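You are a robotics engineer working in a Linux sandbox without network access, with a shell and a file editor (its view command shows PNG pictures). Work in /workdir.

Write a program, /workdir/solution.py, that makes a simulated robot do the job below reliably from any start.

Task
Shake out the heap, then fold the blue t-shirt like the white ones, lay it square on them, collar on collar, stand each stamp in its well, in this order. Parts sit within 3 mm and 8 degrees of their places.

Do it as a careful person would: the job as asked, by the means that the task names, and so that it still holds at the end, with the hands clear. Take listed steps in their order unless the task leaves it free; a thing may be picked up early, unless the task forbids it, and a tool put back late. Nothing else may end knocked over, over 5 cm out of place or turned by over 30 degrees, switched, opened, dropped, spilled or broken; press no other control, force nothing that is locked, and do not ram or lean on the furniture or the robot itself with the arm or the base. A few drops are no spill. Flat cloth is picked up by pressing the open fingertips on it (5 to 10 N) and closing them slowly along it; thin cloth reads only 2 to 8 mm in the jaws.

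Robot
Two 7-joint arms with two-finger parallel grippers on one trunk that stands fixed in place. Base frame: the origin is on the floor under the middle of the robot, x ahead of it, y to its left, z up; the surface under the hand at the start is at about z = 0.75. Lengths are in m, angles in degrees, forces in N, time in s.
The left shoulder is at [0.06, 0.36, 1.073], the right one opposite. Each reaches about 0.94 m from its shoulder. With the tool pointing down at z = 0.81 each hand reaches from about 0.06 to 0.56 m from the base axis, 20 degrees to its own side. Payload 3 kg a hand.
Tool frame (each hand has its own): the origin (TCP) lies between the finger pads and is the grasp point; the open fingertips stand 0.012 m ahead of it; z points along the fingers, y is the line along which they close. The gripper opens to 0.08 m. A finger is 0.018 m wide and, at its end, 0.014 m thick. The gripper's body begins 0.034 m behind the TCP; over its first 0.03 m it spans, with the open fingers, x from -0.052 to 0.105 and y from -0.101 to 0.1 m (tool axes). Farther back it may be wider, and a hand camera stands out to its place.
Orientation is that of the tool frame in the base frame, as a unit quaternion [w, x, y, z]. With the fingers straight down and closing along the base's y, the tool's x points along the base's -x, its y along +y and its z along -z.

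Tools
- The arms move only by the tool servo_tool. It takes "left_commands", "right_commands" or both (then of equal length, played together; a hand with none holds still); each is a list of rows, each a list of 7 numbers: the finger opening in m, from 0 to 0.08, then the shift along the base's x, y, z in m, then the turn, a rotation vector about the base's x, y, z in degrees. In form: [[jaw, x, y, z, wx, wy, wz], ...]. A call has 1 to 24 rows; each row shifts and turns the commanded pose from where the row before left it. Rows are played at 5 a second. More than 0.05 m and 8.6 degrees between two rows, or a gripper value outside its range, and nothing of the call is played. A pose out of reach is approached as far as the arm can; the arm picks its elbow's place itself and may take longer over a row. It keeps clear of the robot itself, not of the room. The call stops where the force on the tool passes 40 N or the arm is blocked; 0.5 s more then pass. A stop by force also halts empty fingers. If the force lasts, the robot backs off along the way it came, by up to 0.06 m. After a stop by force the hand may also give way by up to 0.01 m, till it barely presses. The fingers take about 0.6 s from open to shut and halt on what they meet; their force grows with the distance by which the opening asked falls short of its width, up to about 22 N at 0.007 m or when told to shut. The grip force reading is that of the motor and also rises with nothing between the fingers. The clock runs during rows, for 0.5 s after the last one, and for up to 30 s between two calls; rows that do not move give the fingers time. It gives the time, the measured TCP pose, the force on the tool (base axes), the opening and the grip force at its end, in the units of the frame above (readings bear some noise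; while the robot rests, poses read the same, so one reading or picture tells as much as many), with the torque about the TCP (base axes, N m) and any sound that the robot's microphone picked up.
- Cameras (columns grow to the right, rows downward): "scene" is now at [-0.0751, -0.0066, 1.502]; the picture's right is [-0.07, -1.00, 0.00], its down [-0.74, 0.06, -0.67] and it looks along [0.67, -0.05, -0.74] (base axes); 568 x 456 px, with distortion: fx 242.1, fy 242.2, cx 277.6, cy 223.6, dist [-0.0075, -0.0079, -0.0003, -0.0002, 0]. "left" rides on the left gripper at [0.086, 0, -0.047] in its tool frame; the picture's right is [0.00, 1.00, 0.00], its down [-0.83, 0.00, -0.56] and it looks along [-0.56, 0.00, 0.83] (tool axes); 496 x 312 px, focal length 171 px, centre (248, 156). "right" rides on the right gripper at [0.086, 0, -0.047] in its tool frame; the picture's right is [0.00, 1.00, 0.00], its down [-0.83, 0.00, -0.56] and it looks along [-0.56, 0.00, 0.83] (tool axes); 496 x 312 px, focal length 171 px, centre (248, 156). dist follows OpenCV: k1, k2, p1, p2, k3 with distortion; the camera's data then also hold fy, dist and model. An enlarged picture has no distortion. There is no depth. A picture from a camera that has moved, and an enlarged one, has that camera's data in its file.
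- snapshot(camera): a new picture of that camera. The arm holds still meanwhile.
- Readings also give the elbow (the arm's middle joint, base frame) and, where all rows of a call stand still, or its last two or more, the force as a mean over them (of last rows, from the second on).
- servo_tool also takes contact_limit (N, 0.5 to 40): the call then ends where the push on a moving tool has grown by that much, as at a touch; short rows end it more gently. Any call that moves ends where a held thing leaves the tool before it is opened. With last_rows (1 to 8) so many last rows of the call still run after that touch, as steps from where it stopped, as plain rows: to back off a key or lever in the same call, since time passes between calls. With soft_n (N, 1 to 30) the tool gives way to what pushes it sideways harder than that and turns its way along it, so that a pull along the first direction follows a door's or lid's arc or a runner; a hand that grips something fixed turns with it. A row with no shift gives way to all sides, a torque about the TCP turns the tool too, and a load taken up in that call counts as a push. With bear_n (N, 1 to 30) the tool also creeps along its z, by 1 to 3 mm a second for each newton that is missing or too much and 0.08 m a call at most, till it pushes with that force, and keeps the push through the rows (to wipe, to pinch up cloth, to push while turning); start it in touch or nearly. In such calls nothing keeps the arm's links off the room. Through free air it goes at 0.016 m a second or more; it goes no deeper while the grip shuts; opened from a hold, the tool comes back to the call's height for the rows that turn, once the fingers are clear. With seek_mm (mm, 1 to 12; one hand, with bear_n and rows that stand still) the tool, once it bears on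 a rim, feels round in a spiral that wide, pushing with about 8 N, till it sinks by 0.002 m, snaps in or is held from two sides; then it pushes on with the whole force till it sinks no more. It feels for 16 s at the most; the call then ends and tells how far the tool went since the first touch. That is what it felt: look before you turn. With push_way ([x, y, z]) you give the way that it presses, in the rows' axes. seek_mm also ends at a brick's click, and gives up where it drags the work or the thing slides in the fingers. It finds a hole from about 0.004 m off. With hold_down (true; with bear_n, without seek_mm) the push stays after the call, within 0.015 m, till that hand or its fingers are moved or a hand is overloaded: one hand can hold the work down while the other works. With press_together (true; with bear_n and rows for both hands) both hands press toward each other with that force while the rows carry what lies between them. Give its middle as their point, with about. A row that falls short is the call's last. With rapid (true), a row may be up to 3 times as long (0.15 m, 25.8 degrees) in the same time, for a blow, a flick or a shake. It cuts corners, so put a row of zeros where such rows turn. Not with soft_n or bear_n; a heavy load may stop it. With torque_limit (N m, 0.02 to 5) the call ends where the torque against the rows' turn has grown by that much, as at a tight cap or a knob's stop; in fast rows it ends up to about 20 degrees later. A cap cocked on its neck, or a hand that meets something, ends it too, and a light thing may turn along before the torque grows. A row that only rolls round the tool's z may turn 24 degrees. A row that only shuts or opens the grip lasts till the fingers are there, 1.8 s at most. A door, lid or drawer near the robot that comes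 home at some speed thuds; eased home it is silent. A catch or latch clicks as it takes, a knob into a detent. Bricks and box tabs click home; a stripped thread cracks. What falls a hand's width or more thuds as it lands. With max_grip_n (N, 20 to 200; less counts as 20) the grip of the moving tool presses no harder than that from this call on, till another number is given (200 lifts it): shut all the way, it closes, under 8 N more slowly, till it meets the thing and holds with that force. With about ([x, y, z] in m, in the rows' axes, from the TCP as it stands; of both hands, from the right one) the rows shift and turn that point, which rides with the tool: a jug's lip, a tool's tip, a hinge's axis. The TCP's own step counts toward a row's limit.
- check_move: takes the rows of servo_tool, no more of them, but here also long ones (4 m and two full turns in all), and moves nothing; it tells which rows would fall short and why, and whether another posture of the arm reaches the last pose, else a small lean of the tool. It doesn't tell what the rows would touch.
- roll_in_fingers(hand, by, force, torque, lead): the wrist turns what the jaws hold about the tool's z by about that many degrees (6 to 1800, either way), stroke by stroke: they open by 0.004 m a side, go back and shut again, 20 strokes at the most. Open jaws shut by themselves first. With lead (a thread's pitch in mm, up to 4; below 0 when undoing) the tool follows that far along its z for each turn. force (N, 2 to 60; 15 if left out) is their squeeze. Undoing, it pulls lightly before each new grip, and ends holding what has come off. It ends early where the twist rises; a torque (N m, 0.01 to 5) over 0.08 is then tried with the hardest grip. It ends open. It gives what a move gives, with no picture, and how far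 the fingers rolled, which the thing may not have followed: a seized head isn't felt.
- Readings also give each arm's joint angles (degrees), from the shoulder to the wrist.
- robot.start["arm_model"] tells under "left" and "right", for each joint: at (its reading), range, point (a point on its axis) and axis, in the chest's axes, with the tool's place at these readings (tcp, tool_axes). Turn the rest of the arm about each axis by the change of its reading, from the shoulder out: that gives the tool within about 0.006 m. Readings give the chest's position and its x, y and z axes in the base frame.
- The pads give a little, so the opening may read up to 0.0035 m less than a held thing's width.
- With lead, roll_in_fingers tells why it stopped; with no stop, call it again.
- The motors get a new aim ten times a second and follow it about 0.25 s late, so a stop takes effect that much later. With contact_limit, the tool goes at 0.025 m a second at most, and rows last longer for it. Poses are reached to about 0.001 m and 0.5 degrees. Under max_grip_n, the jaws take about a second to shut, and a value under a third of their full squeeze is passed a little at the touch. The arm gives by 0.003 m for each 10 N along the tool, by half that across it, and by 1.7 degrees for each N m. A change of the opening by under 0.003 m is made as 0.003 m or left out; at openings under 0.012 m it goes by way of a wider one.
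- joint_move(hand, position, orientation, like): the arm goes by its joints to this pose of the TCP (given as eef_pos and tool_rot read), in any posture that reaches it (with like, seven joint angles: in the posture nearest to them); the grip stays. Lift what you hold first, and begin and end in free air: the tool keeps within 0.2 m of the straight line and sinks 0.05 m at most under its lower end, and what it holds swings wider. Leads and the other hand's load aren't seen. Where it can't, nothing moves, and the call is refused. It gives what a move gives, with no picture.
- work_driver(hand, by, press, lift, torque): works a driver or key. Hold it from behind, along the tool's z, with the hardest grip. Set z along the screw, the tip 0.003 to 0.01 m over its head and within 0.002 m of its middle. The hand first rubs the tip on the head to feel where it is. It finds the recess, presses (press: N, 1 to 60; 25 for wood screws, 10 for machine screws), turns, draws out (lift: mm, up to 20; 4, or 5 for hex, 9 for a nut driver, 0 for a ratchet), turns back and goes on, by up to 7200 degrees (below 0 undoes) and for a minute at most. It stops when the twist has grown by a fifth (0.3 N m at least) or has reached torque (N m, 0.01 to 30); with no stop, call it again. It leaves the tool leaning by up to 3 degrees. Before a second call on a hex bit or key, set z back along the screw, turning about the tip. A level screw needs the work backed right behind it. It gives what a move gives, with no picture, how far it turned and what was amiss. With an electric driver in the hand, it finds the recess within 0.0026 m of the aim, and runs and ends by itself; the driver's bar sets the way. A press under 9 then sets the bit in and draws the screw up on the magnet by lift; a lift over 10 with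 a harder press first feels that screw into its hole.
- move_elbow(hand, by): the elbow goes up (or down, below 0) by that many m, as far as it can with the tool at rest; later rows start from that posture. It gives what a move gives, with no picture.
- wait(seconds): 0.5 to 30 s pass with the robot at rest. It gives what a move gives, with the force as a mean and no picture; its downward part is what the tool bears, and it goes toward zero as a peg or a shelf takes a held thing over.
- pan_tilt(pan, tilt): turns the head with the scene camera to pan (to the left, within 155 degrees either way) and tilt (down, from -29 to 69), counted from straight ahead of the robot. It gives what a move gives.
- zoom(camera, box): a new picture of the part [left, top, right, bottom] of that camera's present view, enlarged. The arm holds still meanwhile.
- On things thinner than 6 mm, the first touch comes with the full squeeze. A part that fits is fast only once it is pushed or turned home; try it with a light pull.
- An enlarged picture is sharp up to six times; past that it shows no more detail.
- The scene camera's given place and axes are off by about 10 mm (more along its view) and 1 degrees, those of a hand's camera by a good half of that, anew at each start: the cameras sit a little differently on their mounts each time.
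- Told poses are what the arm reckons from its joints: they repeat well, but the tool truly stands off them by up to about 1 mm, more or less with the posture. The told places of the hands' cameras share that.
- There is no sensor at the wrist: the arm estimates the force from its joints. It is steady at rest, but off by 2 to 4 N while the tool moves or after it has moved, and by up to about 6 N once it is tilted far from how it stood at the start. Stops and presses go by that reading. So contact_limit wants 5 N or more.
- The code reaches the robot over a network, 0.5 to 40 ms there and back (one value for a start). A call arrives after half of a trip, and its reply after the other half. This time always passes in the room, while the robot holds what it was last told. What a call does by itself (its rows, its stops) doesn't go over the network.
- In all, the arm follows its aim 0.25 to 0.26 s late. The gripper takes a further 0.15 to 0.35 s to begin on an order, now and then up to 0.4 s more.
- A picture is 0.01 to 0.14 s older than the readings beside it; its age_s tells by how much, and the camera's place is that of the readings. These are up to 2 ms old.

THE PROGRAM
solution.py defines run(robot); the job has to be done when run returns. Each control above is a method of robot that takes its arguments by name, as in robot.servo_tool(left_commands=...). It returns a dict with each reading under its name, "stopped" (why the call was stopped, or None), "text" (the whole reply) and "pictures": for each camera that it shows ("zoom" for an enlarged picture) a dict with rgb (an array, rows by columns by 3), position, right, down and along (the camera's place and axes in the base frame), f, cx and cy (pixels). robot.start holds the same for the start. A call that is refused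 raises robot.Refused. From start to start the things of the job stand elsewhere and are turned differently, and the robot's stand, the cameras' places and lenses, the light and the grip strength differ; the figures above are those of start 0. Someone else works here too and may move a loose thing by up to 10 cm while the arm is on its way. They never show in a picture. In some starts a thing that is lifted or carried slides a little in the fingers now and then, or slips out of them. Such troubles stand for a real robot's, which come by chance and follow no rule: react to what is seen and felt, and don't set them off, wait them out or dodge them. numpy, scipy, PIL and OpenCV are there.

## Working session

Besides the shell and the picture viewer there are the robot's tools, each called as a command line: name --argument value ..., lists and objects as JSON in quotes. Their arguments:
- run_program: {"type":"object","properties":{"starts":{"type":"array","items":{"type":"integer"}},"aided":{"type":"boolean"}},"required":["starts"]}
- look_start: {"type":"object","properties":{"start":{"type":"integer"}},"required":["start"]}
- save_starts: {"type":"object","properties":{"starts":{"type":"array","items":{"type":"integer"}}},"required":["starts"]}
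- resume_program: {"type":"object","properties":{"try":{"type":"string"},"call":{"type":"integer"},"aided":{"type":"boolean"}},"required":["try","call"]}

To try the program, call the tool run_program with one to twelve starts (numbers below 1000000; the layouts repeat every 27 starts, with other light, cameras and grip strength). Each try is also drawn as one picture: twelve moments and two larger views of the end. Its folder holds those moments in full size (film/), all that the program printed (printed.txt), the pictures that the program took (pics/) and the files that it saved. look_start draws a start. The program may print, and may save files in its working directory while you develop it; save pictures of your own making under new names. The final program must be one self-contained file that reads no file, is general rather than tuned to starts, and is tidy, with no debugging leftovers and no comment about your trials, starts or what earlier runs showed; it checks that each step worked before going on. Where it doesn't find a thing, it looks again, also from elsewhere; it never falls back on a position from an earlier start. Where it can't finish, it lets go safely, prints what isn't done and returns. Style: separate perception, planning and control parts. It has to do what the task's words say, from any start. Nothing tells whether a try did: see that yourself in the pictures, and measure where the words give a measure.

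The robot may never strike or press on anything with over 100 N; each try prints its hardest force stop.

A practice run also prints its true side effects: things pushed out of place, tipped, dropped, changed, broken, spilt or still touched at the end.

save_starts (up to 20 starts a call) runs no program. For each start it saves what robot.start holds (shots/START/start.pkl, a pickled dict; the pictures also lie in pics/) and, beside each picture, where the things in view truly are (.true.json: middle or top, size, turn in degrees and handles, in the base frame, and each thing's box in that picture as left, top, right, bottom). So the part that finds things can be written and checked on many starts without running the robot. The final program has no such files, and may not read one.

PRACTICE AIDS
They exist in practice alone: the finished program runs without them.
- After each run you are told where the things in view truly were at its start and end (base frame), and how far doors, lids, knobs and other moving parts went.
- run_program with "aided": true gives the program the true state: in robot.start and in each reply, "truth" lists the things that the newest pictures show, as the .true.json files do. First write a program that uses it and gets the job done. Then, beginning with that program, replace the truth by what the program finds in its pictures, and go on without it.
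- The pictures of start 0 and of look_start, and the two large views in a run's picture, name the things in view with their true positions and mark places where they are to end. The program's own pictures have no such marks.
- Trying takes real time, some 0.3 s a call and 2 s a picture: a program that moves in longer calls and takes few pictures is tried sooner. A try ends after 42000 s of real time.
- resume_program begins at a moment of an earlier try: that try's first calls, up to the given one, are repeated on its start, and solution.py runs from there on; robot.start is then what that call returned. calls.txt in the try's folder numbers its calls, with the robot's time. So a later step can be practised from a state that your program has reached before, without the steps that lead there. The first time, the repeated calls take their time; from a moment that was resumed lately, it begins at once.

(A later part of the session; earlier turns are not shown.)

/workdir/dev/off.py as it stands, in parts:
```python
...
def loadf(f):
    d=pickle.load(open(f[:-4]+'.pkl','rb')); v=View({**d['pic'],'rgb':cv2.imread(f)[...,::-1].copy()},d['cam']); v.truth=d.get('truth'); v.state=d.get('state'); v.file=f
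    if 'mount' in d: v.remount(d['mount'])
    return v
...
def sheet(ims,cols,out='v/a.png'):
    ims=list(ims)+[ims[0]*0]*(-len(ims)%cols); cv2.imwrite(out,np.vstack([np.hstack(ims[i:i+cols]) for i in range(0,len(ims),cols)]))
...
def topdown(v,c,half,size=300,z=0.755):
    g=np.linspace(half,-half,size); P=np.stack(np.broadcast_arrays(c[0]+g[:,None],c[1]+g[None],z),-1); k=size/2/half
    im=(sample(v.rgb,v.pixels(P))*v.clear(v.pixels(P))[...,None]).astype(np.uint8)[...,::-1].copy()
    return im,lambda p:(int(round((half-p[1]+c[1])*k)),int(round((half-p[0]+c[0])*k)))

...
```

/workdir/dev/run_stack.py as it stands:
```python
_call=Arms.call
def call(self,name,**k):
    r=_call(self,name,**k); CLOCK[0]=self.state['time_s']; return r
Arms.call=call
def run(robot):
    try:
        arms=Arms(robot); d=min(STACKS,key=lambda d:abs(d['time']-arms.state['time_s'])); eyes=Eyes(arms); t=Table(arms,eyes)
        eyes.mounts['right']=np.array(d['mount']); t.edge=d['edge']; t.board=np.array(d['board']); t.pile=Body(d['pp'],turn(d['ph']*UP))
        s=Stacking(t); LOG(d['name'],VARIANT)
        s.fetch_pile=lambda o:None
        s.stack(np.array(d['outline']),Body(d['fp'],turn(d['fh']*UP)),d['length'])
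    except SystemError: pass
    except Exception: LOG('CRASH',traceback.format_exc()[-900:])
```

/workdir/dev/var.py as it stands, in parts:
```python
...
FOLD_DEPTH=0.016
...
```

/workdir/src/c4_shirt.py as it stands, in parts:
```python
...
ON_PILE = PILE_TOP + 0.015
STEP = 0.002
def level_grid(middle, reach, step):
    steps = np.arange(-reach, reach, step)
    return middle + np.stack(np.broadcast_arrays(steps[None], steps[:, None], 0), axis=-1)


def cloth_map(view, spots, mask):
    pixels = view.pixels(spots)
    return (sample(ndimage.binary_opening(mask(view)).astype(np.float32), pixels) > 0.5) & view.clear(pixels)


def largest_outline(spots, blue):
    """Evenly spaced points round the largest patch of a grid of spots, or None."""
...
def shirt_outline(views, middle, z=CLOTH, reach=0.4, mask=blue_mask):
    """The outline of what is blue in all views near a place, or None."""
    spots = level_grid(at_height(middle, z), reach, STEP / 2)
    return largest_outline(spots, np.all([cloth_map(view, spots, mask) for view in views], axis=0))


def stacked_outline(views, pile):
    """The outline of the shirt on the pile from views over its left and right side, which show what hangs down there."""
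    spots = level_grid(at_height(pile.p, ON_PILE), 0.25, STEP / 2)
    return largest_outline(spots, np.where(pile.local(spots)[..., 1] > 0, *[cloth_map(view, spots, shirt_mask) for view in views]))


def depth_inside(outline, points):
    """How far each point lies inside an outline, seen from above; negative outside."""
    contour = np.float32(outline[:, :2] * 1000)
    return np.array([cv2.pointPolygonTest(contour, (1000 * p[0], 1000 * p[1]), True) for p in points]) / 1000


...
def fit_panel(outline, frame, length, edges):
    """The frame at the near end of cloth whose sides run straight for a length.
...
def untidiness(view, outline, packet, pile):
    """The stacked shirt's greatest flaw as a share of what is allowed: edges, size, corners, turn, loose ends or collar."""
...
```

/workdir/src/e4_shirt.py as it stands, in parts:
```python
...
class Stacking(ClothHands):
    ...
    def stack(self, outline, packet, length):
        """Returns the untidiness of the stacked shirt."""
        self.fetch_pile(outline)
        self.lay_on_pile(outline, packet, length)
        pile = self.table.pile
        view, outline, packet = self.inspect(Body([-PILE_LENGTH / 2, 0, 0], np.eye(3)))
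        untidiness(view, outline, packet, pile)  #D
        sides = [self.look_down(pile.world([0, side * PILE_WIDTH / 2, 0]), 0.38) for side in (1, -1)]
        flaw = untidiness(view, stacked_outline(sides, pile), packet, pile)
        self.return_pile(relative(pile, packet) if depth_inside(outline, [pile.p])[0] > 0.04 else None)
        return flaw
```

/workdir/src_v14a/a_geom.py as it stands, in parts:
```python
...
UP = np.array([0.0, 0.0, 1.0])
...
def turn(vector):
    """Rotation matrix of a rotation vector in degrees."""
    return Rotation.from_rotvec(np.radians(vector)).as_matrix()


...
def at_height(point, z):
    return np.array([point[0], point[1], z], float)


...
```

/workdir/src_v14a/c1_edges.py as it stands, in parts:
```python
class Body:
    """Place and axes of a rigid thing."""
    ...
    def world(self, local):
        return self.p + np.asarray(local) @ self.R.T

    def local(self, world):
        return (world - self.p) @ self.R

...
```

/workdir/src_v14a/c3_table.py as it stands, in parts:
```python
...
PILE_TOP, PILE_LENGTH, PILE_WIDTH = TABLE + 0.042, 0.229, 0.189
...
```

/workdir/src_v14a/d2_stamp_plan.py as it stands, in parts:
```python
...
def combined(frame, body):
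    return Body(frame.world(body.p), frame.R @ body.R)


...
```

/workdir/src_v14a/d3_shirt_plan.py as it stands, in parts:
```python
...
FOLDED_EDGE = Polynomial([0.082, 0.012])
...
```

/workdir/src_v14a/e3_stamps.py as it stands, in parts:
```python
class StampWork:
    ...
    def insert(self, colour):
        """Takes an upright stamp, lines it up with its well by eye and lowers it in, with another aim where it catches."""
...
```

View /workdir/v/a.png

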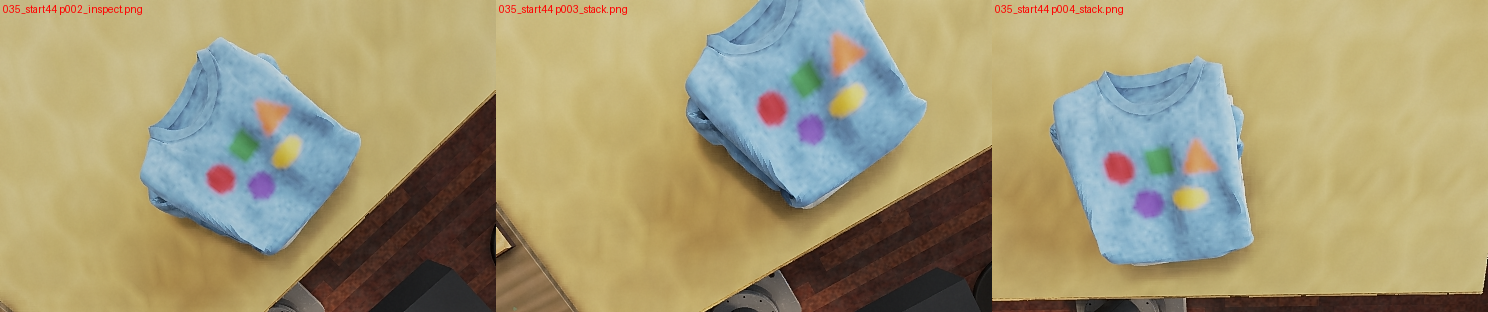

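```bash
cd /workdir && cat > dev/t.py <<'EOF'
import sys; sys.path.insert(0,'dev'); from ed import *
f='src/c4_shirt.py'
sub(f,'def stacked_outline(','def depth_inside(','''def stacked_outline(views, pile):
    """The outline of the shirt on the pile from views over its middle and its two sides, which show what hangs down there."""
    spots = level_grid(at_height(pile.p, ON_PILE), 0.25, STEP / 2)
    middle, left, right = (cloth_map(view, spots, shirt_mask) for view in views)
    return largest_outline(spots, middle | np.where(pile.local(spots)[..., 1] > 0, left, right))


''')
rep('src/e4_shirt.py','stacked_outline(sides, pile)','stacked_outline([view, *sides], pile)')
EOF
python dev/t.py; cat > dev/t2.py <<'EOF'
exec(open('dev/off.py').read())
TRUTH={}
V=[loadf(f) for f in sorted(glob.glob('runs/035_start44/p00[234]*.png'))]
pile=Body([0.5008,-0.3876,0.792],turn(12*UP))
o=shirt_outline(V[:1],pile.p,ON_PILE,mask=shirt_mask); pk=fit_panel(o,combined(pile,Body([-PILE_LENGTH/2,0,0],np.eye(3))),0.17,{1:FOLDED_EDGE,-1:FOLDED_EDGE})
untidiness(V[0],o,pk,pile); o2=stacked_outline(V,pile); untidiness(V[0],o2,pk,pile)
print([ (pile.local(v.position)).round(3) for v in V])
EOF
python dev/t2.py; bash dev/build.sh src/f_main.py dev/run_all.py; cat dev/mock2.py | head -20 | cut -c1-160; timeout 550 python dev/mock2.py 0 14 2>&1 | tail -5 | cut -c1-200
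```

```text
  neat [[-3, 3], [2, 17]] w 186 turn 2.3 collar -15 [0.68 0.79 0.51 0.29 0.85 0.89 0.62] None
  neat [[-3, 11], [2, 20]] w 189 turn 2.3 collar -15 [0.8  1.25 0.51 0.29 1.15 0.95 0.62] None
[array([-0.03 ,  0.037,  0.366]), array([-0.038,  0.123,  0.352]), array([-0.047, -0.09 ,  0.351])]
import sys,os,pickle,json,time,numpy as np,cv2,inspect
sys.path.insert(0,'/workdir/dev'); from mock import Mock; from layouts import layout
src=open('/workdir/solution.py').read(); os.makedirs('/tmp/mock',exist_ok=True); os.chdir('/tmp/mock')
for sid in map(int,sys.argv[1:]):
    os.system('rm -f /tmp/mock/*'); G={}; exec(compile(src,'/workdir/solution.py','exec'),G); globals().update({k:v for k,v in G.items() if not k.startswith('__
    CUFF_GRIP,HEM_GRIP=np.array([[0.325,0.214],[0.017,0.143]]); b,h,p,sh=layout(sid); o=np.array(b['centre'][:2])-[0.576,0.126]; S=dict(n={},worst=[9,9,999])
    class M(Mock):
        def cam(s,c):
            pic=dict(s.start['pictures'][c])
            if c!='scene':
                w,x,y,z=s.s[c+'_tool_rot']; R=Rotation.from_quat([x,y,z,w]).as_matrix(); A=R@CAMERA_AXES
                pic.update(position=s.s[c+'_eef_pos']+R@CAMERA_IN_TOOL,right=A[:,0],down=A[:,1],along=A[:,2])
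            return pic
        def snapshot(s,camera): return dict(s.s,pictures={camera:s.cam(camera)})
        def check_move(s,**k): return dict(text='ok')
        def move_elbow(s,**k): return dict(s.s)
        def servo_tool(s,contact_limit=None,**k):
            if contact_limit==5.5:
                n=S['n']['taut']=S['n'].get('taut',0)+1; w=(0.51 if n==1 else 0.45)-(s.s['left_eef_pos'][1]-s.s['right_eef_pos'][1])
                return dict(Mock.servo_tool(s,[[0,0,w/8,0,0,0,0]]*4,[[0,0,-w/8,0,0,0,0]]*4),stopped='touch')
Not done: folding and stacking the shirt (the blue shirt could not be laid open).
0 432.4 252 1 
Not done: folding and stacking the shirt (the blue shirt could not be laid open).
14 434.6 252 1 {'travel/push_pile/fetch_pile/stack': [0.858, -0.004, 6.241], 'push_pile/fetch_pile/stack/fold_shirt': [0.88, -0.005, 6.241]}
```

```bash
cd /workdir && sed -n '21,70p' dev/mock2.py | cut -c1-260; cat >> dev/t2.py <<'EOF'
ims=[]
for v in V:
    im,px=topdown(v,pile.p,0.17,400,ON_PILE)
    for p in o2: cv2.circle(im,px(p),1,(0,0,255),-1)
    cv2.polylines(im,[np.int32([px(p) for p in pile.world(np.array([[1,1,0],[1,-1,0],[-1,-1,0],[-1,1,0]])*[PILE_LENGTH/2,PILE_WIDTH/2,0])])],True,(0,255,0),1)
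    ims.append(im)
sheet(ims,3)
EOF
python dev/t2.py >/dev/null
```

```text
            return dict(Mock.servo_tool(s,**k),stopped=None)
        def zoom(s,camera,box):
            pic=s.cam(camera); H,W=pic['rgb'].shape[:2]; assert 0<=box[0]<box[2]<=W and 0<=box[1]<box[3]<=H; k=W/(box[2]-box[0])
            pic.update(f=pic['f']*k,cx=(pic['cx']-box[0])*k,cy=(pic['cy']-box[1])*k,rgb=np.full((H,W,3),(215,185,100),np.uint8)); v=View(pic,camera)
            F={f.function:f.frame.f_locals for f in inspect.stack(0)}; SS=np.array([[0.0, 0.16], [0.275, 0.152], [0.25, 0.2], [0.33, 0.236], [0.39, 0.16], [0.425, 0.06]]); SHIRT=np.vstack([SS,[[0.41,0.0]],SS[::-1]*[1,-1]]); T=np.c_[SHIRT,np.zeros(13)]; T=outli
            L,R=np.array(s.s['left_eef_pos']),np.array(s.s['right_eef_pos'])
            def held(a,b):
                z=(T[:,:2]@[1,1j]-(a+b)/2)*abs(b-a)/(b-a); return z.real[:,None],np.maximum(z.imag*np.sign(z.imag.mean()),0)[:,None]
            if 'pick_up' in F:
                c=np.array(sh['own_corners'][2]); m=np.array(sh['centre'])
                if 'put' in S: c=S['put']; m=c+[0.1,-0.06,0]
                c[2]=m[2]=0.755; P=np.vstack([m+np.c_[ring(20,0.07,phase=heading(c-m))[3:-2],np.zeros(15)],c+0.02*unit(c-m)])
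            elif 'take_lowest' in F: l=F['take_lowest']; e=unit(l['way']); n=np.cross(UP,e); P=l['start']+np.array([0.05*e,0.12*e+0.05*n,0.3*e,0.12*e-0.05*n])
            elif 'stretch' in F: a,d=held(CUFF_GRIP@[1,1j],(HEM_GRIP if S['n']['taut']==1 else CUFF_GRIP)@[1,-1j]); P=(L+R)/2-a*unit(R-L)-d*UP
            elif 'take_free_sleeve' in F: a,d=held(CUFF_GRIP@[1,1j],HEM_GRIP@[1,-1j]); P=at_height(R+[0,0.24,0],0.755)+a*[0,1,0]-d*[1,0,0]
            elif 'stack' in F or 'return_pile' in F: P=pile_outline(S['pile'])[:4]+0.015*UP
            elif 'hang_by_hem' in F: T[:,0]=np.minimum(T[:,0],0.31); P=-T+F['hang_by_hem']['self'].middle+[0.11,0,0]
            else:
                n=S['n'].get('fold',0)
                if n>=1: T[:,1]=np.minimum(T[:,1],0.09)
                if n>=2: T[:,1]=np.maximum(T[:,1],-0.09)
                if n>=3: T[:,0]=np.maximum(T[:,0],0.21)
                P=S['place'].world(T)
            cv2.fillPoly(pic['rgb'],[np.int32(v.pixels(P))],(100,160,210)); 'inspect' in F and cv2.circle(pic['rgb'],np.int32(v.pixels(P.mean(0))).tolist(),14,(50,200,60),-1); return dict(s.s,pictures={'zoom':pic})
    def survey(t):
        t.arms.park(*HANDS); t.edge=0.375+o[0]; t.board=np.array([0.421,0.031])+o; S['pile']=t.pile=Body(at_height(p['centre'],PILE_TOP),turn(wrap(p['yaw']+90)*UP)); t.holder=Body(at_height(h['centre'],HOLDER_TOP),np.eye(3))
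    Table.survey=survey; Table.find_pile=lambda t:setattr(t,'pile',S.setdefault('pile',t.pile)); StampWork.clear_the_way=StampWork.seat_all=lambda s:None
    def wrapm(C,name,after):
        f=getattr(C,name)
        def g(s,*a,**k):
            r=f(s,*a,**k); after(s,*a); return r
        setattr(C,name,g)
    wrapm(ClothHands,'fold',lambda s,*a:S['n'].update(fold=S['n'].get('fold',0)+1))
    def fp(*a,f=folding_place): S['place']=f(*a); return S['place']
    def pp(pile,side,*a,f=plan_push):
        return f(pile,side,*a)
    wrapm(Stacking,'push_pile',lambda s,*a:S.update(pile=s.table.pile))
    G['folding_place']=fp; G['plan_push']=pp
    att=Arms.attempt
    def attempt(s,*legs,**k):
        for q in sample_legs(s.pose,legs):
            q={**s.pose,**q}; B=[arm_balls(h,q[h]) for h in HANDS]; m=[ball_gap(B[0][0],B[1][0]),min(B[0][1],B[1][1]),min(wrist_room(h,q[h]) for h in HANDS)]
            if m[0]<0.035 or m[1]<-0.002 or m[2]<-8: S.setdefault('bad',{})['/'.join(f.function for f in inspect.stack(0)[1:7] if f.function not in('run','g','<module>'))]=np.round(m,3).tolist()
        return att(s,*legs,**k)
    Arms.attempt=attempt
    m=M(sid); G['run'](m); print(sid,m.s['time_s'],m.calls,open('log.txt').read().count('STACKED'),S.get('bad',''))
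```

View /workdir/v/a.png

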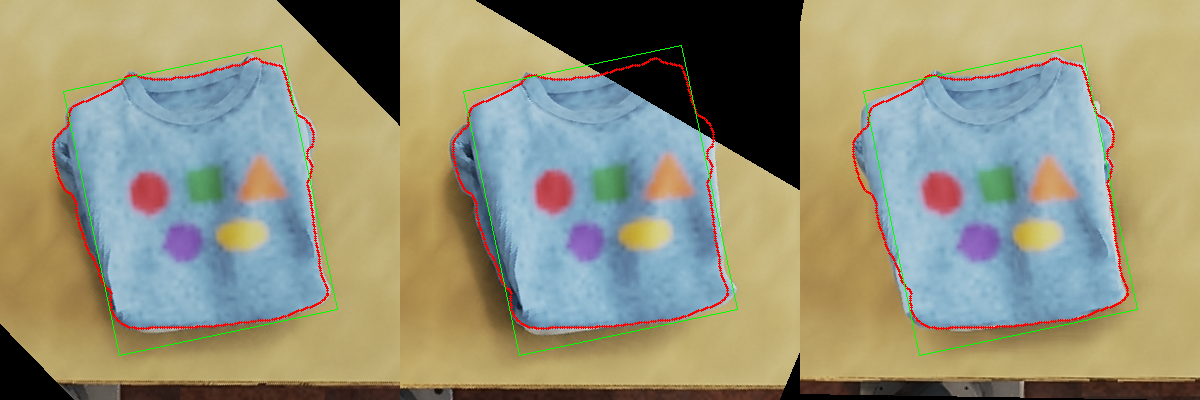

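```bash
cd /workdir && cp -r src src_v14 && rm -rf src_v14a
bash dev/build.sh src/f_main.py dev/run_all.py
```

```text
(no output)
```

run_program --starts '[81,82,83,84,86,88,89,90,91,92,94,95]' --aided true

```text
start 81: the program ran to its end; ended at 495 s after 427 calls; force stops 0; side effects: none; picture: runs/036_start81/film.png
truly, at the start (base frame, m): blue t-shirt middle [0.595, -0.238, 0.782], its own corners (two of the hem, then the upper outer ends) [[0.68, -0.224, 0.752], [0.604, -0.243, 0.751], [0.547, -0.14, 0.751], [0.652, -0.312, 0.751]], the middle of its top edge [0.505, -0.211, 0.752], 20% lying open; stamp holder middle [0.646, 0.126, 0.768], turned -90.0 degrees; round stamp middle [0.434, 0.042, 0.784], turned -55.0 degrees; square stamp middle [0.528, 0.112, 0.784], turned 146.0 degrees; triangular stamp middle [0.465, 0.124, 0.784], turned -115.0 degrees; hexagonal stamp middle [0.544, -0.021, 0.764], turned -147.0 degrees; oval stamp middle [0.44, 0.236, 0.775], turned 153.0 degrees; folded white t-shirt middle [0.588, -0.493, 0.781], turned -83.0 degrees; stamp board middle [0.576, 0.126, 0.754], turned -90.0 degrees; folded white t-shirt middle [0.59, -0.497, 0.76], turned -85.0 degrees
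truly, at the end (base frame, m): blue t-shirt middle [0.571, -0.491, 0.806], its own corners (two of the hem, then the upper outer ends) [[0.675, -0.419, 0.798], [0.675, -0.518, 0.801], [0.586, -0.552, 0.803], [0.613, -0.478, 0.8]], the middle of its top edge [0.681, -0.477, 0.793], 25% lying open; stamp holder middle [0.646, 0.126, 0.768], turned -90.0 degrees; round stamp middle [0.671, 0.182, 0.792], turned -61.0 degrees; square stamp middle [0.671, 0.126, 0.792], turned -180.0 degrees; triangular stamp middle [0.672, 0.07, 0.792], turned -91.0 degrees; hexagonal stamp middle [0.62, 0.155, 0.792], turned 151.0 degrees; oval stamp middle [0.62, 0.097, 0.792], turned 89.0 degrees; folded white t-shirt middle [0.584, -0.486, 0.781], turned -81.0 degrees; folded white t-shirt middle [0.585, -0.486, 0.76], turned -83.0 degrees

start 82: the program ran to its end; ended at 542 s after 456 calls; force stops 0; side effects: none; picture: runs/036_start82/film.png
truly, at the start (base frame, m): blue t-shirt middle [0.545, -0.288, 0.782], its own corners (two of the hem, then the upper outer ends) [[0.63, -0.273, 0.752], [0.554, -0.293, 0.751], [0.497, -0.19, 0.751], [0.602, -0.362, 0.751]], the middle of its top edge [0.456, -0.261, 0.752], 20% lying open; stamp holder middle [0.596, 0.076, 0.768], turned -90.0 degrees; round stamp middle [0.489, -0.039, 0.779], turned 54.0 degrees; square stamp middle [0.361, 0.184, 0.775], turned -132.0 degrees; triangular stamp middle [0.39, -0.008, 0.784], turned 178.0 degrees; hexagonal stamp middle [0.478, 0.103, 0.784], turned -27.0 degrees; oval stamp middle [0.47, 0.184, 0.781], turned -87.0 degrees; stamp board middle [0.526, 0.076, 0.754], turned -90.0 degrees; folded white t-shirt middle [0.541, -0.643, 0.781], turned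 -63.0 degrees; folded white t-shirt middle [0.543, -0.654, 0.76], turned -66.0 degrees
truly, at the end (base frame, m): blue t-shirt middle [0.53, -0.637, 0.805], its own corners (two of the hem, then the upper outer ends) [[0.598, -0.553, 0.8], [0.642, -0.65, 0.798], [0.551, -0.694, 0.803], [0.542, -0.62, 0.797]], the middle of its top edge [0.632, -0.584, 0.793], 28% lying open; stamp holder middle [0.596, 0.076, 0.768], turned -90.0 degrees; round stamp middle [0.621, 0.132, 0.792], turned -15.0 degrees; square stamp middle [0.621, 0.076, 0.792], turned -90.0 degrees; triangular stamp middle [0.615, 0.015, 0.792], turned 150.0 degrees; hexagonal stamp middle [0.57, 0.105, 0.792], turned -30.0 degrees; oval stamp middle [0.57, 0.047, 0.792], turned -90.0 degrees; folded white t-shirt middle [0.548, -0.625, 0.781], turned -62.0 degrees; folded white t-shirt middle [0.55, -0.635, 0.76], turned -64.0 degrees

start 83: the program ran to its end; ended at 1479 s after 947 calls; force stops 0; side effects: none; picture: runs/036_start83/film.png
truly, at the start (base frame, m): blue t-shirt middle [0.647, -0.22, 0.782], its own corners (two of the hem, then the upper outer ends) [[0.562, -0.235, 0.752], [0.638, -0.215, 0.751], [0.695, -0.318, 0.751], [0.59, -0.146, 0.751]], the middle of its top edge [0.736, -0.247, 0.752], 20% lying open; stamp holder middle [0.696, 0.126, 0.768], turned -90.0 degrees; round stamp middle [0.496, 0.032, 0.784], turned -129.0 degrees; square stamp middle [0.566, 0.2, 0.784], turned -50.0 degrees; triangular stamp middle [0.515, 0.124, 0.784], turned -115.0 degrees; hexagonal stamp middle [0.571, 0.042, 0.784], turned -41.0 degrees; oval stamp middle [0.476, 0.2, 0.784], turned -94.0 degrees; stamp board middle [0.626, 0.126, 0.754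], turned -90.0 degrees
truly, at the end (base frame, m): blue t-shirt middle [0.583, -0.574, 0.807], its own corners (two of the hem, then the upper outer ends) [[0.682, -0.534, 0.808], [0.652, -0.605, 0.803], [0.639, -0.581, 0.81], [0.576, -0.574, 0.809]], the middle of its top edge [0.702, -0.563, 0.797], 29% lying open; stamp holder middle [0.699, 0.128, 0.768], turned -90.0 degrees; round stamp middle [0.724, 0.184, 0.792], turned -121.0 degrees; square stamp middle [0.724, 0.128, 0.792], turned -91.0 degrees; triangular stamp middle [0.725, 0.072, 0.792], turned -91.0 degrees; hexagonal stamp middle [0.673, 0.157, 0.792], turned -30.0 degrees; oval stamp middle [0.673, 0.099, 0.792], turned -91.0 degrees; folded white t-shirt middle [0.594, -0.576, 0.781], turned -92.0 degrees; folded white t-shirt middle [0.594, -0.583, 0.76], turned -96.0 degrees

start 84: the program ran to its end; ended at 531 s after 434 calls; force stops 0; side effects: none; picture: runs/036_start84/film.png
truly, at the start (base frame, m): blue t-shirt middle [0.595, -0.288, 0.782], its own corners (two of the hem, then the upper outer ends) [[0.68, -0.273, 0.752], [0.604, -0.293, 0.751], [0.547, -0.19, 0.751], [0.652, -0.362, 0.751]], the middle of its top edge [0.506, -0.261, 0.752], 20% lying open; stamp holder middle [0.646, 0.076, 0.768], turned -90.0 degrees; round stamp middle [0.447, -0.041, 0.779], turned 29.0 degrees; square stamp middle [0.555, 0.127, 0.784], turned -146.0 degrees; triangular stamp middle [0.465, 0.074, 0.784], turned -115.0 degrees; hexagonal stamp middle [0.485, 0.141, 0.784], turned 172.0 degrees; oval stamp middle [0.433, 0.183, 0.782], turned 86.0 degrees; stamp board middle [0.576, 0.076, 0.754], turned -90.0 degrees; folded white t-shirt middle [0.555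, -0.586, 0.781], turned -89.0 degrees
truly, at the end (base frame, m): blue t-shirt middle [0.54, -0.579, 0.807], its own corners (two of the hem, then the upper outer ends) [[0.634, -0.489, 0.793], [0.638, -0.608, 0.796], [0.566, -0.632, 0.806], [0.552, -0.609, 0.803]], the middle of its top edge [0.655, -0.555, 0.793], 27% lying open; stamp holder middle [0.646, 0.076, 0.768], turned -90.0 degrees; round stamp middle [0.671, 0.132, 0.792], turned 15.0 degrees; square stamp middle [0.671, 0.076, 0.792], turned 180.0 degrees; triangular stamp middle [0.671, 0.02, 0.792], turned -90.0 degrees; hexagonal stamp middle [0.619, 0.105, 0.792], turned 150.0 degrees; oval stamp middle [0.62, 0.047, 0.792], turned 90.0 degrees; folded white t-shirt middle [0.551, -0.577, 0.781], turned -82.0 degrees; folded white t-shirt middle [0.553, -0.578, 0.76], turned -85.0 degrees

start 86: the program ran to its end; ended at 1171 s after 853 calls; force stops 0; side effects: none; picture: runs/036_start86/film.png
truly, at the start (base frame, m): blue t-shirt middle [0.647, -0.12, 0.782], its own corners (two of the hem, then the upper outer ends) [[0.562, -0.135, 0.752], [0.638, -0.115, 0.751], [0.695, -0.218, 0.751], [0.59, -0.046, 0.751]], the middle of its top edge [0.736, -0.147, 0.752], 20% lying open; stamp holder middle [0.696, 0.226, 0.768], turned -90.0 degrees; round stamp middle [0.597, 0.07, 0.765], turned -161.0 degrees; square stamp middle [0.584, 0.258, 0.784], turned -70.0 degrees; triangular stamp middle [0.512, 0.152, 0.784], turned 162.0 degrees; hexagonal stamp middle [0.475, 0.224, 0.784], turned 17.0 degrees; oval stamp middle [0.453, 0.308, 0.78], turned 16.0 degrees; stamp board middle [0.626, 0.226, 0.754], turned -90.0 degrees; folded white t-shirt middle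 [0.63, -0.411, 0.781], turned -114.0 degrees; folded white t-shirt middle [0.624, -0.413, 0.76], turned -117.0 degrees
truly, at the end (base frame, m): blue t-shirt middle [0.613, -0.401, 0.807], its own corners (two of the hem, then the upper outer ends) [[0.719, -0.403, 0.8], [0.677, -0.485, 0.796], [0.607, -0.45, 0.822], [0.651, -0.434, 0.802]], the middle of its top edge [0.722, -0.428, 0.793], 26% lying open; stamp holder middle [0.695, 0.226, 0.768], turned -90.0 degrees; round stamp middle [0.72, 0.283, 0.792], turned 150.0 degrees; square stamp middle [0.72, 0.227, 0.792], turned -90.0 degrees; triangular stamp middle [0.713, 0.166, 0.792], turned 150.0 degrees; hexagonal stamp middle [0.669, 0.255, 0.792], turned 30.0 degrees; oval stamp middle [0.669, 0.197, 0.792], turned 90.0 degrees; folded white t-shirt middle [0.621, -0.408, 0.781], turned -110.0 degrees; folded white t-shirt middle [0.618, -0.407, 0.76], turned -115.0 degrees

start 88: the program ran to its end; ended at 478 s after 425 calls; force stops 0; side effects: none; picture: runs/036_start88/film.png
truly, at the start (base frame, m): blue t-shirt middle [0.595, -0.238, 0.782], its own corners (two of the hem, then the upper outer ends) [[0.68, -0.223, 0.752], [0.604, -0.243, 0.751], [0.547, -0.14, 0.751], [0.652, -0.312, 0.751]], the middle of its top edge [0.506, -0.211, 0.752], 20% lying open; stamp holder middle [0.646, 0.126, 0.768], turned -90.0 degrees; round stamp middle [0.427, 0.048, 0.784], turned -133.0 degrees; square stamp middle [0.53, 0.213, 0.784], turned 34.0 degrees; triangular stamp middle [0.521, 0.143, 0.784], turned 62.0 degrees; hexagonal stamp middle [0.508, -0.021, 0.764], turned -36.0 degrees; oval stamp middle [0.48, 0.283, 0.762], turned 173.0 degrees; stamp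 board middle [0.576, 0.126, 0.754], turned -90.0 degrees; folded white t-shirt middle [0.572, -0.588, 0.781], turned -57.0 degrees
truly, at the end (base frame, m): blue t-shirt middle [0.58, -0.586, 0.806], its own corners (two of the hem, then the upper outer ends) [[0.643, -0.494, 0.8], [0.678, -0.603, 0.812], [0.614, -0.631, 0.803], [0.585, -0.555, 0.802]], the middle of its top edge [0.678, -0.525, 0.793], 27% lying open; stamp holder middle [0.645, 0.126, 0.768], turned -90.0 degrees; round stamp middle [0.67, 0.182, 0.792], turned -135.0 degrees; square stamp middle [0.67, 0.127, 0.792], turned 0.0 degrees; triangular stamp middle [0.663, 0.075, 0.792], turned 30.0 degrees; hexagonal stamp middle [0.619, 0.156, 0.792], turned 90.0 degrees; oval stamp middle [0.619, 0.098, 0.792], turned 90.0 degrees; folded white t-shirt middle [0.588, -0.574, 0.781], turned -56.0 degrees; folded white t-shirt middle [0.59, -0.581, 0.76], turned -58.0 degrees

start 89: the program ran to its end; ended at 474 s after 416 calls; force stops 0; side effects: none; picture: runs/036_start89/film.png
truly, at the start (base frame, m): blue t-shirt middle [0.645, -0.238, 0.782], its own corners (two of the hem, then the upper outer ends) [[0.73, -0.223, 0.752], [0.654, -0.243, 0.751], [0.597, -0.14, 0.751], [0.702, -0.312, 0.751]], the middle of its top edge [0.556, -0.211, 0.752], 20% lying open; stamp holder middle [0.696, 0.126, 0.768], turned -90.0 degrees; round stamp middle [0.508, 0.064, 0.784], turned -90.0 degrees; square stamp middle [0.605, 0.18, 0.784], turned -102.0 degrees; triangular stamp middle [0.588, 0.085, 0.784], turned -37.0 degrees; hexagonal stamp middle [0.597, 0.245, 0.779], turned 18.0 degrees; oval stamp middle [0.475, 0.204, 0.784], turned -149.0 degrees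; stamp board middle [0.626, 0.126, 0.754], turned -90.0 degrees
truly, at the end (base frame, m): blue t-shirt middle [0.629, -0.476, 0.806], its own corners (two of the hem, then the upper outer ends) [[0.725, -0.454, 0.811], [0.7, -0.527, 0.801], [0.617, -0.52, 0.803], [0.668, -0.483, 0.798]], the middle of its top edge [0.738, -0.485, 0.793], 27% lying open; stamp holder middle [0.696, 0.125, 0.768], turned -90.0 degrees; round stamp middle [0.721, 0.181, 0.792], turned -85.0 degrees; square stamp middle [0.721, 0.126, 0.792], turned -90.0 degrees; triangular stamp middle [0.714, 0.073, 0.792], turned 30.0 degrees; hexagonal stamp middle [0.67, 0.155, 0.792], turned 30.0 degrees; oval stamp middle [0.67, 0.096, 0.792], turned -91.0 degrees; folded white t-shirt middle [0.64, -0.481, 0.781], turned -99.0 degrees; folded white t-shirt middle [0.638, -0.493, 0.76], turned -101.0 degrees

start 90: the program ran to its end; ended at 1111 s after 823 calls; force stops 0; side effects: none; picture: runs/036_start90/film.png
truly, at the start (base frame, m): blue t-shirt middle [0.645, -0.288, 0.782], its own corners (two of the hem, then the upper outer ends) [[0.73, -0.274, 0.752], [0.654, -0.293, 0.751], [0.597, -0.19, 0.751], [0.702, -0.362, 0.751]], the middle of its top edge [0.555, -0.261, 0.752], 20% lying open; stamp holder middle [0.696, 0.076, 0.768], turned -90.0 degrees; round stamp middle [0.551, -0.078, 0.765], turned 3.0 degrees; square stamp middle [0.47, -0.13, 0.775], turned 107.0 degrees; triangular stamp middle [0.55, 0.075, 0.784], turned -80.0 degrees; hexagonal stamp middle [0.5, 0.015, 0.784], turned 89.0 degrees; oval stamp middle [0.572, 0.144, 0.784], turned 83.0 degrees; stamp board middle [0.626, 0.076, 0.754], turned -90.0 degrees
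truly, at the end (base frame, m): blue t-shirt middle [0.609, -0.532, 0.807], its own corners (two of the hem, then the upper outer ends) [[0.69, -0.457, 0.795], [0.719, -0.564, 0.793], [0.622, -0.522, 0.803], [0.63, -0.566, 0.808]], the middle of its top edge [0.713, -0.495, 0.793], 28% lying open; stamp holder middle [0.709, 0.038, 0.768], turned -96.0 degrees; round stamp middle [0.739, 0.091, 0.792], turned -37.0 degrees; square stamp middle [0.734, 0.035, 0.792], turned 84.0 degrees; triangular stamp middle [0.729, -0.02, 0.792], turned -96.0 degrees; hexagonal stamp middle [0.685, 0.07, 0.792], turned 85.0 degrees; oval stamp middle [0.68, 0.011, 0.792], turned 85.0 degrees; folded white t-shirt middle [0.619, -0.527, 0.781], turned -69.0 degrees; folded white t-shirt middle [0.62, -0.528, 0.76], turned -71.0 degrees

start 91: the program ran to its end; ended at 502 s after 436 calls; force stops 0; side effects: none; picture: runs/036_start91/film.png
truly, at the start (base frame, m): blue t-shirt middle [0.645, -0.138, 0.782], its own corners (two of the hem, then the upper outer ends) [[0.73, -0.124, 0.752], [0.654, -0.143, 0.751], [0.597, -0.04, 0.751], [0.702, -0.212, 0.751]], the middle of its top edge [0.556, -0.111, 0.752], 20% lying open; stamp holder middle [0.696, 0.226, 0.768], turned -90.0 degrees; round stamp middle [0.481, 0.073, 0.765], turned 177.0 degrees; square stamp middle [0.45, 0.24, 0.779], turned 170.0 degrees; triangular stamp middle [0.515, 0.224, 0.784], turned -115.0 degrees; hexagonal stamp middle [0.607, 0.157, 0.784], turned 75.0 degrees; oval stamp middle [0.595, 0.287, 0.784], turned -170.0 degrees; stamp board middle [0.626, 0.226, 0.754], turned -90.0 degrees; folded white t-shirt middle [0.627, -0.434, 0.781], turned -80.0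 degrees
truly, at the end (base frame, m): blue t-shirt middle [0.617, -0.421, 0.806], its own corners (two of the hem, then the upper outer ends) [[0.721, -0.366, 0.794], [0.706, -0.458, 0.808], [0.641, -0.502, 0.805], [0.659, -0.409, 0.803]], the middle of its top edge [0.73, -0.402, 0.793], 26% lying open; stamp holder middle [0.696, 0.226, 0.768], turned -90.0 degrees; round stamp middle [0.721, 0.282, 0.792], turned -179.0 degrees; square stamp middle [0.721, 0.226, 0.792], turned -180.0 degrees; triangular stamp middle [0.721, 0.169, 0.792], turned -90.0 degrees; hexagonal stamp middle [0.67, 0.255, 0.792], turned 90.0 degrees; oval stamp middle [0.67, 0.197, 0.792], turned -90.0 degrees; folded white t-shirt middle [0.624, -0.423, 0.781], turned -84.0 degrees; folded white t-shirt middle [0.627, -0.426, 0.76], turned -86.0 degrees

start 92: the program ran to its end; ended at 483 s after 426 calls; force stops 0; side effects: none; picture: runs/036_start92/film.png
truly, at the start (base frame, m): blue t-shirt middle [0.647, -0.22, 0.782], its own corners (two of the hem, then the upper outer ends) [[0.562, -0.235, 0.752], [0.638, -0.215, 0.751], [0.695, -0.318, 0.751], [0.59, -0.146, 0.751]], the middle of its top edge [0.736, -0.247, 0.752], 20% lying open; stamp holder middle [0.696, 0.126, 0.768], turned -90.0 degrees; round stamp middle [0.523, 0.05, 0.784], turned -172.0 degrees; square stamp middle [0.475, 0.2, 0.784], turned 33.0 degrees; triangular stamp middle [0.531, 0.113, 0.784], turned 49.0 degrees; hexagonal stamp middle [0.592, 0.103, 0.784], turned 102.0 degrees; oval stamp middle [0.535, 0.285, 0.762], turned -177.0 degrees; stamp board middle [0.626, 0.126, 0.754], turned -90.0 degrees
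truly, at the end (base frame, m): blue t-shirt middle [0.59, -0.541, 0.806], its own corners (two of the hem, then the upper outer ends) [[0.694, -0.538, 0.798], [0.659, -0.595, 0.798], [0.608, -0.57, 0.811], [0.618, -0.58, 0.808]], the middle of its top edge [0.699, -0.576, 0.793], 28% lying open; stamp holder middle [0.696, 0.126, 0.768], turned -90.0 degrees; round stamp middle [0.72, 0.182, 0.792], turned -166.0 degrees; square stamp middle [0.721, 0.126, 0.792], turned 0.0 degrees; triangular stamp middle [0.714, 0.075, 0.792], turned 29.0 degrees; hexagonal stamp middle [0.67, 0.155, 0.792], turned 90.0 degrees; oval stamp middle [0.669, 0.097, 0.792], turned 90.0 degrees; folded white t-shirt middle [0.603, -0.542, 0.781], turned -107.0 degrees; folded white t-shirt middle [0.599, -0.548, 0.76], turned -109.0 degrees

start 94: the program ran to its end; ended at 460 s after 401 calls; force stops 0; side effects: none; picture: runs/036_start94/film.png
truly, at the start (base frame, m): blue t-shirt middle [0.597, -0.17, 0.782], its own corners (two of the hem, then the upper outer ends) [[0.512, -0.185, 0.752], [0.588, -0.165, 0.751], [0.645, -0.268, 0.751], [0.54, -0.096, 0.751]], the middle of its top edge [0.686, -0.197, 0.752], 20% lying open; stamp holder middle [0.646, 0.176, 0.768], turned -90.0 degrees; round stamp middle [0.495, 0.256, 0.784], turned -160.0 degrees; square stamp middle [0.551, 0.222, 0.784], turned -104.0 degrees; triangular stamp middle [0.465, 0.174, 0.784], turned -115.0 degrees; hexagonal stamp middle [0.537, 0.124, 0.784], turned 21.0 degrees; oval stamp middle [0.412, 0.284, 0.775], turned -100.0 degrees; stamp board middle [0.576, 0.176, 0.754], turned -90.0 degrees
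truly, at the end (base frame, m): blue t-shirt middle [0.569, -0.554, 0.808], its own corners (two of the hem, then the upper outer ends) [[0.641, -0.447, 0.796], [0.67, -0.536, 0.802], [0.575, -0.593, 0.807], [0.579, -0.493, 0.817]], the middle of its top edge [0.659, -0.5, 0.793], 25% lying open; stamp holder middle [0.646, 0.176, 0.768], turned -90.0 degrees; round stamp middle [0.67, 0.232, 0.792], turned -164.0 degrees; square stamp middle [0.671, 0.175, 0.792], turned -90.0 degrees; triangular stamp middle [0.671, 0.119, 0.792], turned -90.0 degrees; hexagonal stamp middle [0.62, 0.205, 0.792], turned 30.0 degrees; oval stamp middle [0.62, 0.147, 0.792], turned -91.0 degrees; folded white t-shirt middle [0.581, -0.547, 0.781], turned -58.0 degrees; folded white t-shirt middle [0.582, -0.557, 0.76], turned -61.0 degrees

start 95: the program ran to its end; ended at 547 s after 476 calls; force stops 0; side effects: none; picture: runs/036_start95/film.png
truly, at the start (base frame, m): blue t-shirt middle [0.695, -0.238, 0.782], its own corners (two of the hem, then the upper outer ends) [[0.78, -0.224, 0.752], [0.704, -0.243, 0.751], [0.647, -0.14, 0.751], [0.752, -0.312, 0.751]], the middle of its top edge [0.605, -0.211, 0.752], 20% lying open; stamp holder middle [0.746, 0.126, 0.768], turned -90.0 degrees; round stamp middle [0.542, 0.042, 0.784], turned -37.0 degrees; square stamp middle [0.657, 0.196, 0.784], turned -7.0 degrees; triangular stamp middle [0.655, -0.026, 0.767], turned 10.0 degrees; hexagonal stamp middle [0.565, 0.21, 0.784], turned 27.0 degrees; oval stamp middle [0.479, 0.12, 0.761], turned 121.0 degrees; stamp board middle [0.676, 0.126, 0.754], turned -90.0 degrees
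truly, at the end (base frame, m): blue t-shirt middle [0.716, -0.511, 0.807], its own corners (two of the hem, then the upper outer ends) [[0.767, -0.405, 0.801], [0.831, -0.522, 0.797], [0.755, -0.515, 0.805], [0.706, -0.505, 0.796]], the middle of its top edge [0.815, -0.463, 0.793], 28% lying open; stamp holder middle [0.746, 0.126, 0.768], turned -90.0 degrees; round stamp middle [0.771, 0.182, 0.792], turned -44.0 degrees; square stamp middle [0.771, 0.126, 0.792], turned 0.0 degrees; triangular stamp middle [0.764, 0.074, 0.792], turned 30.0 degrees; hexagonal stamp middle [0.72, 0.155, 0.792], turned 30.0 degrees; oval stamp middle [0.72, 0.097, 0.792], turned 90.0 degrees; folded white t-shirt middle [0.724, -0.509, 0.781], turned -58.0 degrees; folded white t-shirt middle [0.726, -0.517, 0.76], turned -60.0 degrees
```

```bash
cd /workdir; for d in runs/036_start*; do echo "== $d"; grep -B1 "neat\|again\|TROUBLE\|LATE\|CRASH" $d/log.txt | grep "neat\|again\|TROUBLE\|LATE\|CRASH\|pinched" | cut -c1-150; cat $d/printed.txt | head -3; done
```

```text
== runs/036_start81
351/2815     pinched {'l': 0.0067, 'r': 0.0066}
367/3009   neat [[3, 2], [-3, -4]] w 166 turn -4.2 collar -8 [0.18 0.08 0.61 0.53 0.4  0.05 0.31] 0.827
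370/3013   neat [[3, 4], [-3, -4]] w 170 turn -4.2 collar -8 [0.18 0.03 0.61 0.53 0.27 0.12 0.31] 0.827
== runs/036_start82
392/3194   neat [[7, 12], [-12, -1]] w 182 turn -2.6 collar -6 [0.49 0.44 0.62 0.32 0.77 0.04 0.25] 0.829
395/3198   neat [[8, 12], [-10, -1]] w 183 turn -2.6 collar -6 [0.48 0.44 0.62 0.32 0.72 0.03 0.25] 0.829
== runs/036_start83
293/2356     pinched {'l': 0.0066, 'r': 0.0067}
309/2688   neat [[-6, -2], [-8, 8]] w 179 turn 1.8 collar -22 [0.31 0.55 0.6  0.23 0.64 1.01 0.88] 0.829
312/2693   neat [[-6, -2], [-7, 8]] w 183 turn 1.8 collar -22 [0.33 0.5  0.6  0.23 0.43 1.08 0.88] 0.829
649/4945     pinched {'r': 0.0025}
649/4945 TROUBLE the shirt could not be taken by its cuffs
912/7150     pinched {'l': 0.0034}
912/7150 TROUBLE the shirt could not be taken by its cuffs
1328/9514     pinched {'l': 0.0066, 'r': 0.0067}
1344/9667   neat [[1, 3], [0, 3]] w 189 turn -1.6 collar 10 [0.12 0.23 0.46 0.2  0.25 0.47 0.39] 0.83
1347/9671   neat [[1, 3], [0, 3]] w 190 turn -1.6 collar 10 [0.12 0.23 0.46 0.2  0.25 0.45 0.39] 0.83
== runs/036_start84
401/3393   neat [[-2, 0], [-1, 1]] w 182 turn -0.3 collar 1 [0.08 0.13 0.46 0.03 0.31 0.02 0.03] 0.831
407/3399   neat [[-2, 0], [-1, 6]] w 183 turn -0.3 collar 1 [0.23 0.24 0.45 0.03 0.46 0.05 0.03] 0.831
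== runs/036_start86
104/183 TROUBLE a hand could not follow its path
311/2029 TROUBLE a hand could not follow its path
949/6622     again {'l': 0.0018, 'r': 0.004}
1008/6875   neat [[-1, -10], [-5, 2]] w 170 turn 1.3 collar 15 [0.4  0.31 0.7  0.16 0.45 0.26 0.6 ] 0.834
1011/6879   neat [[0, -10], [-4, 5]] w 171 turn 1.3 collar 15 [0.4  0.22 0.7  0.16 0.39 0.29 0.6 ] 0.834
== runs/036_start88
305/2508     pinched {'l': 0.0066, 'r': 0.007}
320/2781   neat [[3, 3], [-5, -11]] w 169 turn -1.2 collar -11 [0.42 0.32 0.59 0.15 0.61 0.27 0.43] 0.826
323/2785   neat [[4, 6], [-5, -9]] w 170 turn -1.2 collar -11 [0.38 0.13 0.59 0.15 0.82 0.26 0.43] 0.826
== runs/036_start89
319/2841     pinched {'l': 0.0067, 'r': 0.0064}
335/3046   neat [[-3, -4], [-6, 4]] w 175 turn 1.1 collar 8 [0.24 0.35 0.53 0.14 0.38 0.06 0.3 ] 0.829
338/3050   neat [[-2, -4], [-6, 4]] w 178 turn 1.1 collar 8 [0.22 0.31 0.53 0.14 0.38 0.11 0.3 ] 0.829
== runs/036_start90
276/2120     pinched {'l': 0.0033, 'r': 0.0024}
280/2207     again {'r': 0.0022}
361/3016   neat [[-2, 2], [-7, 7]] w 181 turn 5.5 collar -27 [0.29 0.36 0.6  0.69 1.12 1.55 1.09] 0.826
365/3020   neat [[-1, 2], [-7, 9]] w 184 turn 5.5 collar -27 [0.36 0.43 0.6  0.69 1.15 1.6  1.09] 0.826
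558/4143     pinched {'l': 0.0024, 'r': 0.002}
562/4177     again {'l': 0.0035, 'r': 0.0024}
938/6364     pinched {'l': 0.0068, 'r': 0.0077}
960/6597   neat [[-6, 6], [-7, -2]] w 178 turn -0.6 collar -6 [0.27 0.5  0.6  0.08 0.64 0.12 0.23] 0.828
962/6601   neat [[-6, 8], [-5, 0]] w 185 turn -0.6 collar -6 [0.34 0.44 0.6  0.08 0.45 0.07 0.23] 0.828
== runs/036_start91
282/2330     pinched {'r': 0.0023, 'l': 0.0027}
286/2427     again {'r': 0.0023}
354/2960     pinched {'l': 0.0062, 'r': 0.0066}
371/3354   neat [[-5, -6], [-1, -1]] w 167 turn 1.1 collar 8 [0.22 0.25 0.6  0.14 0.68 0.09 0.34] 0.828
374/3358   neat [[-5, -6], [-1, 0]] w 168 turn 1.1 collar 8 [0.22 0.23 0.6  0.14 0.64 0.1  0.34] 0.828
== runs/036_start92
261/2113     pinched {'l': 0.0032, 'r': 0.0022}
269/2282     again {'r': 0.0048}
306/2575     pinched {'l': 0.007, 'r': 0.0067}
321/2833   neat [[1, -2], [-6, -3]] w 180 turn 0.5 collar -1 [0.24 0.21 0.5  0.06 0.12 0.04 0.02] 0.827
324/2837   neat [[1, -2], [-6, -3]] w 180 turn 0.5 collar -1 [0.23 0.2  0.49 0.06 0.12 0.04 0.02] 0.827
== runs/036_start94
316/2672     pinched {'l': 0.007, 'r': 0.0065}
331/2904   neat [[-2, -9], [-11, -5]] w 160 turn 0.2 collar -5 [0.43 0.56 0.66 0.02 0.64 0.18 0.18] 0.832
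334/2908   neat [[-1, -8], [-11, -4]] w 161 turn 0.2 collar -5 [0.43 0.49 0.65 0.02 0.64 0.21 0.18] 0.832
== runs/036_start95
276/2261     pinched {'l': 0.0022, 'r': 0.0043}
280/2353     again {'l': 0.0019}
327/2809     pinched {'l': 0.0022, 'r': 0.0046}
331/2860     again {'l': 0.0024}
368/3069     pinched {'l': 0.0076, 'r': 0.0065}
386/3233   neat [[-5, 5], [-5, 6]] w 187 turn 1.0 collar -8 [0.24 0.46 0.53 0.12 0.57 0.42 0.31] 0.829
390/3238   neat [[-4, 5], [-5, 10]] w 190 turn 1.0 collar -8 [0.41 0.62 0.53 0.12 0.57 0.48 0.31] 0.829
```

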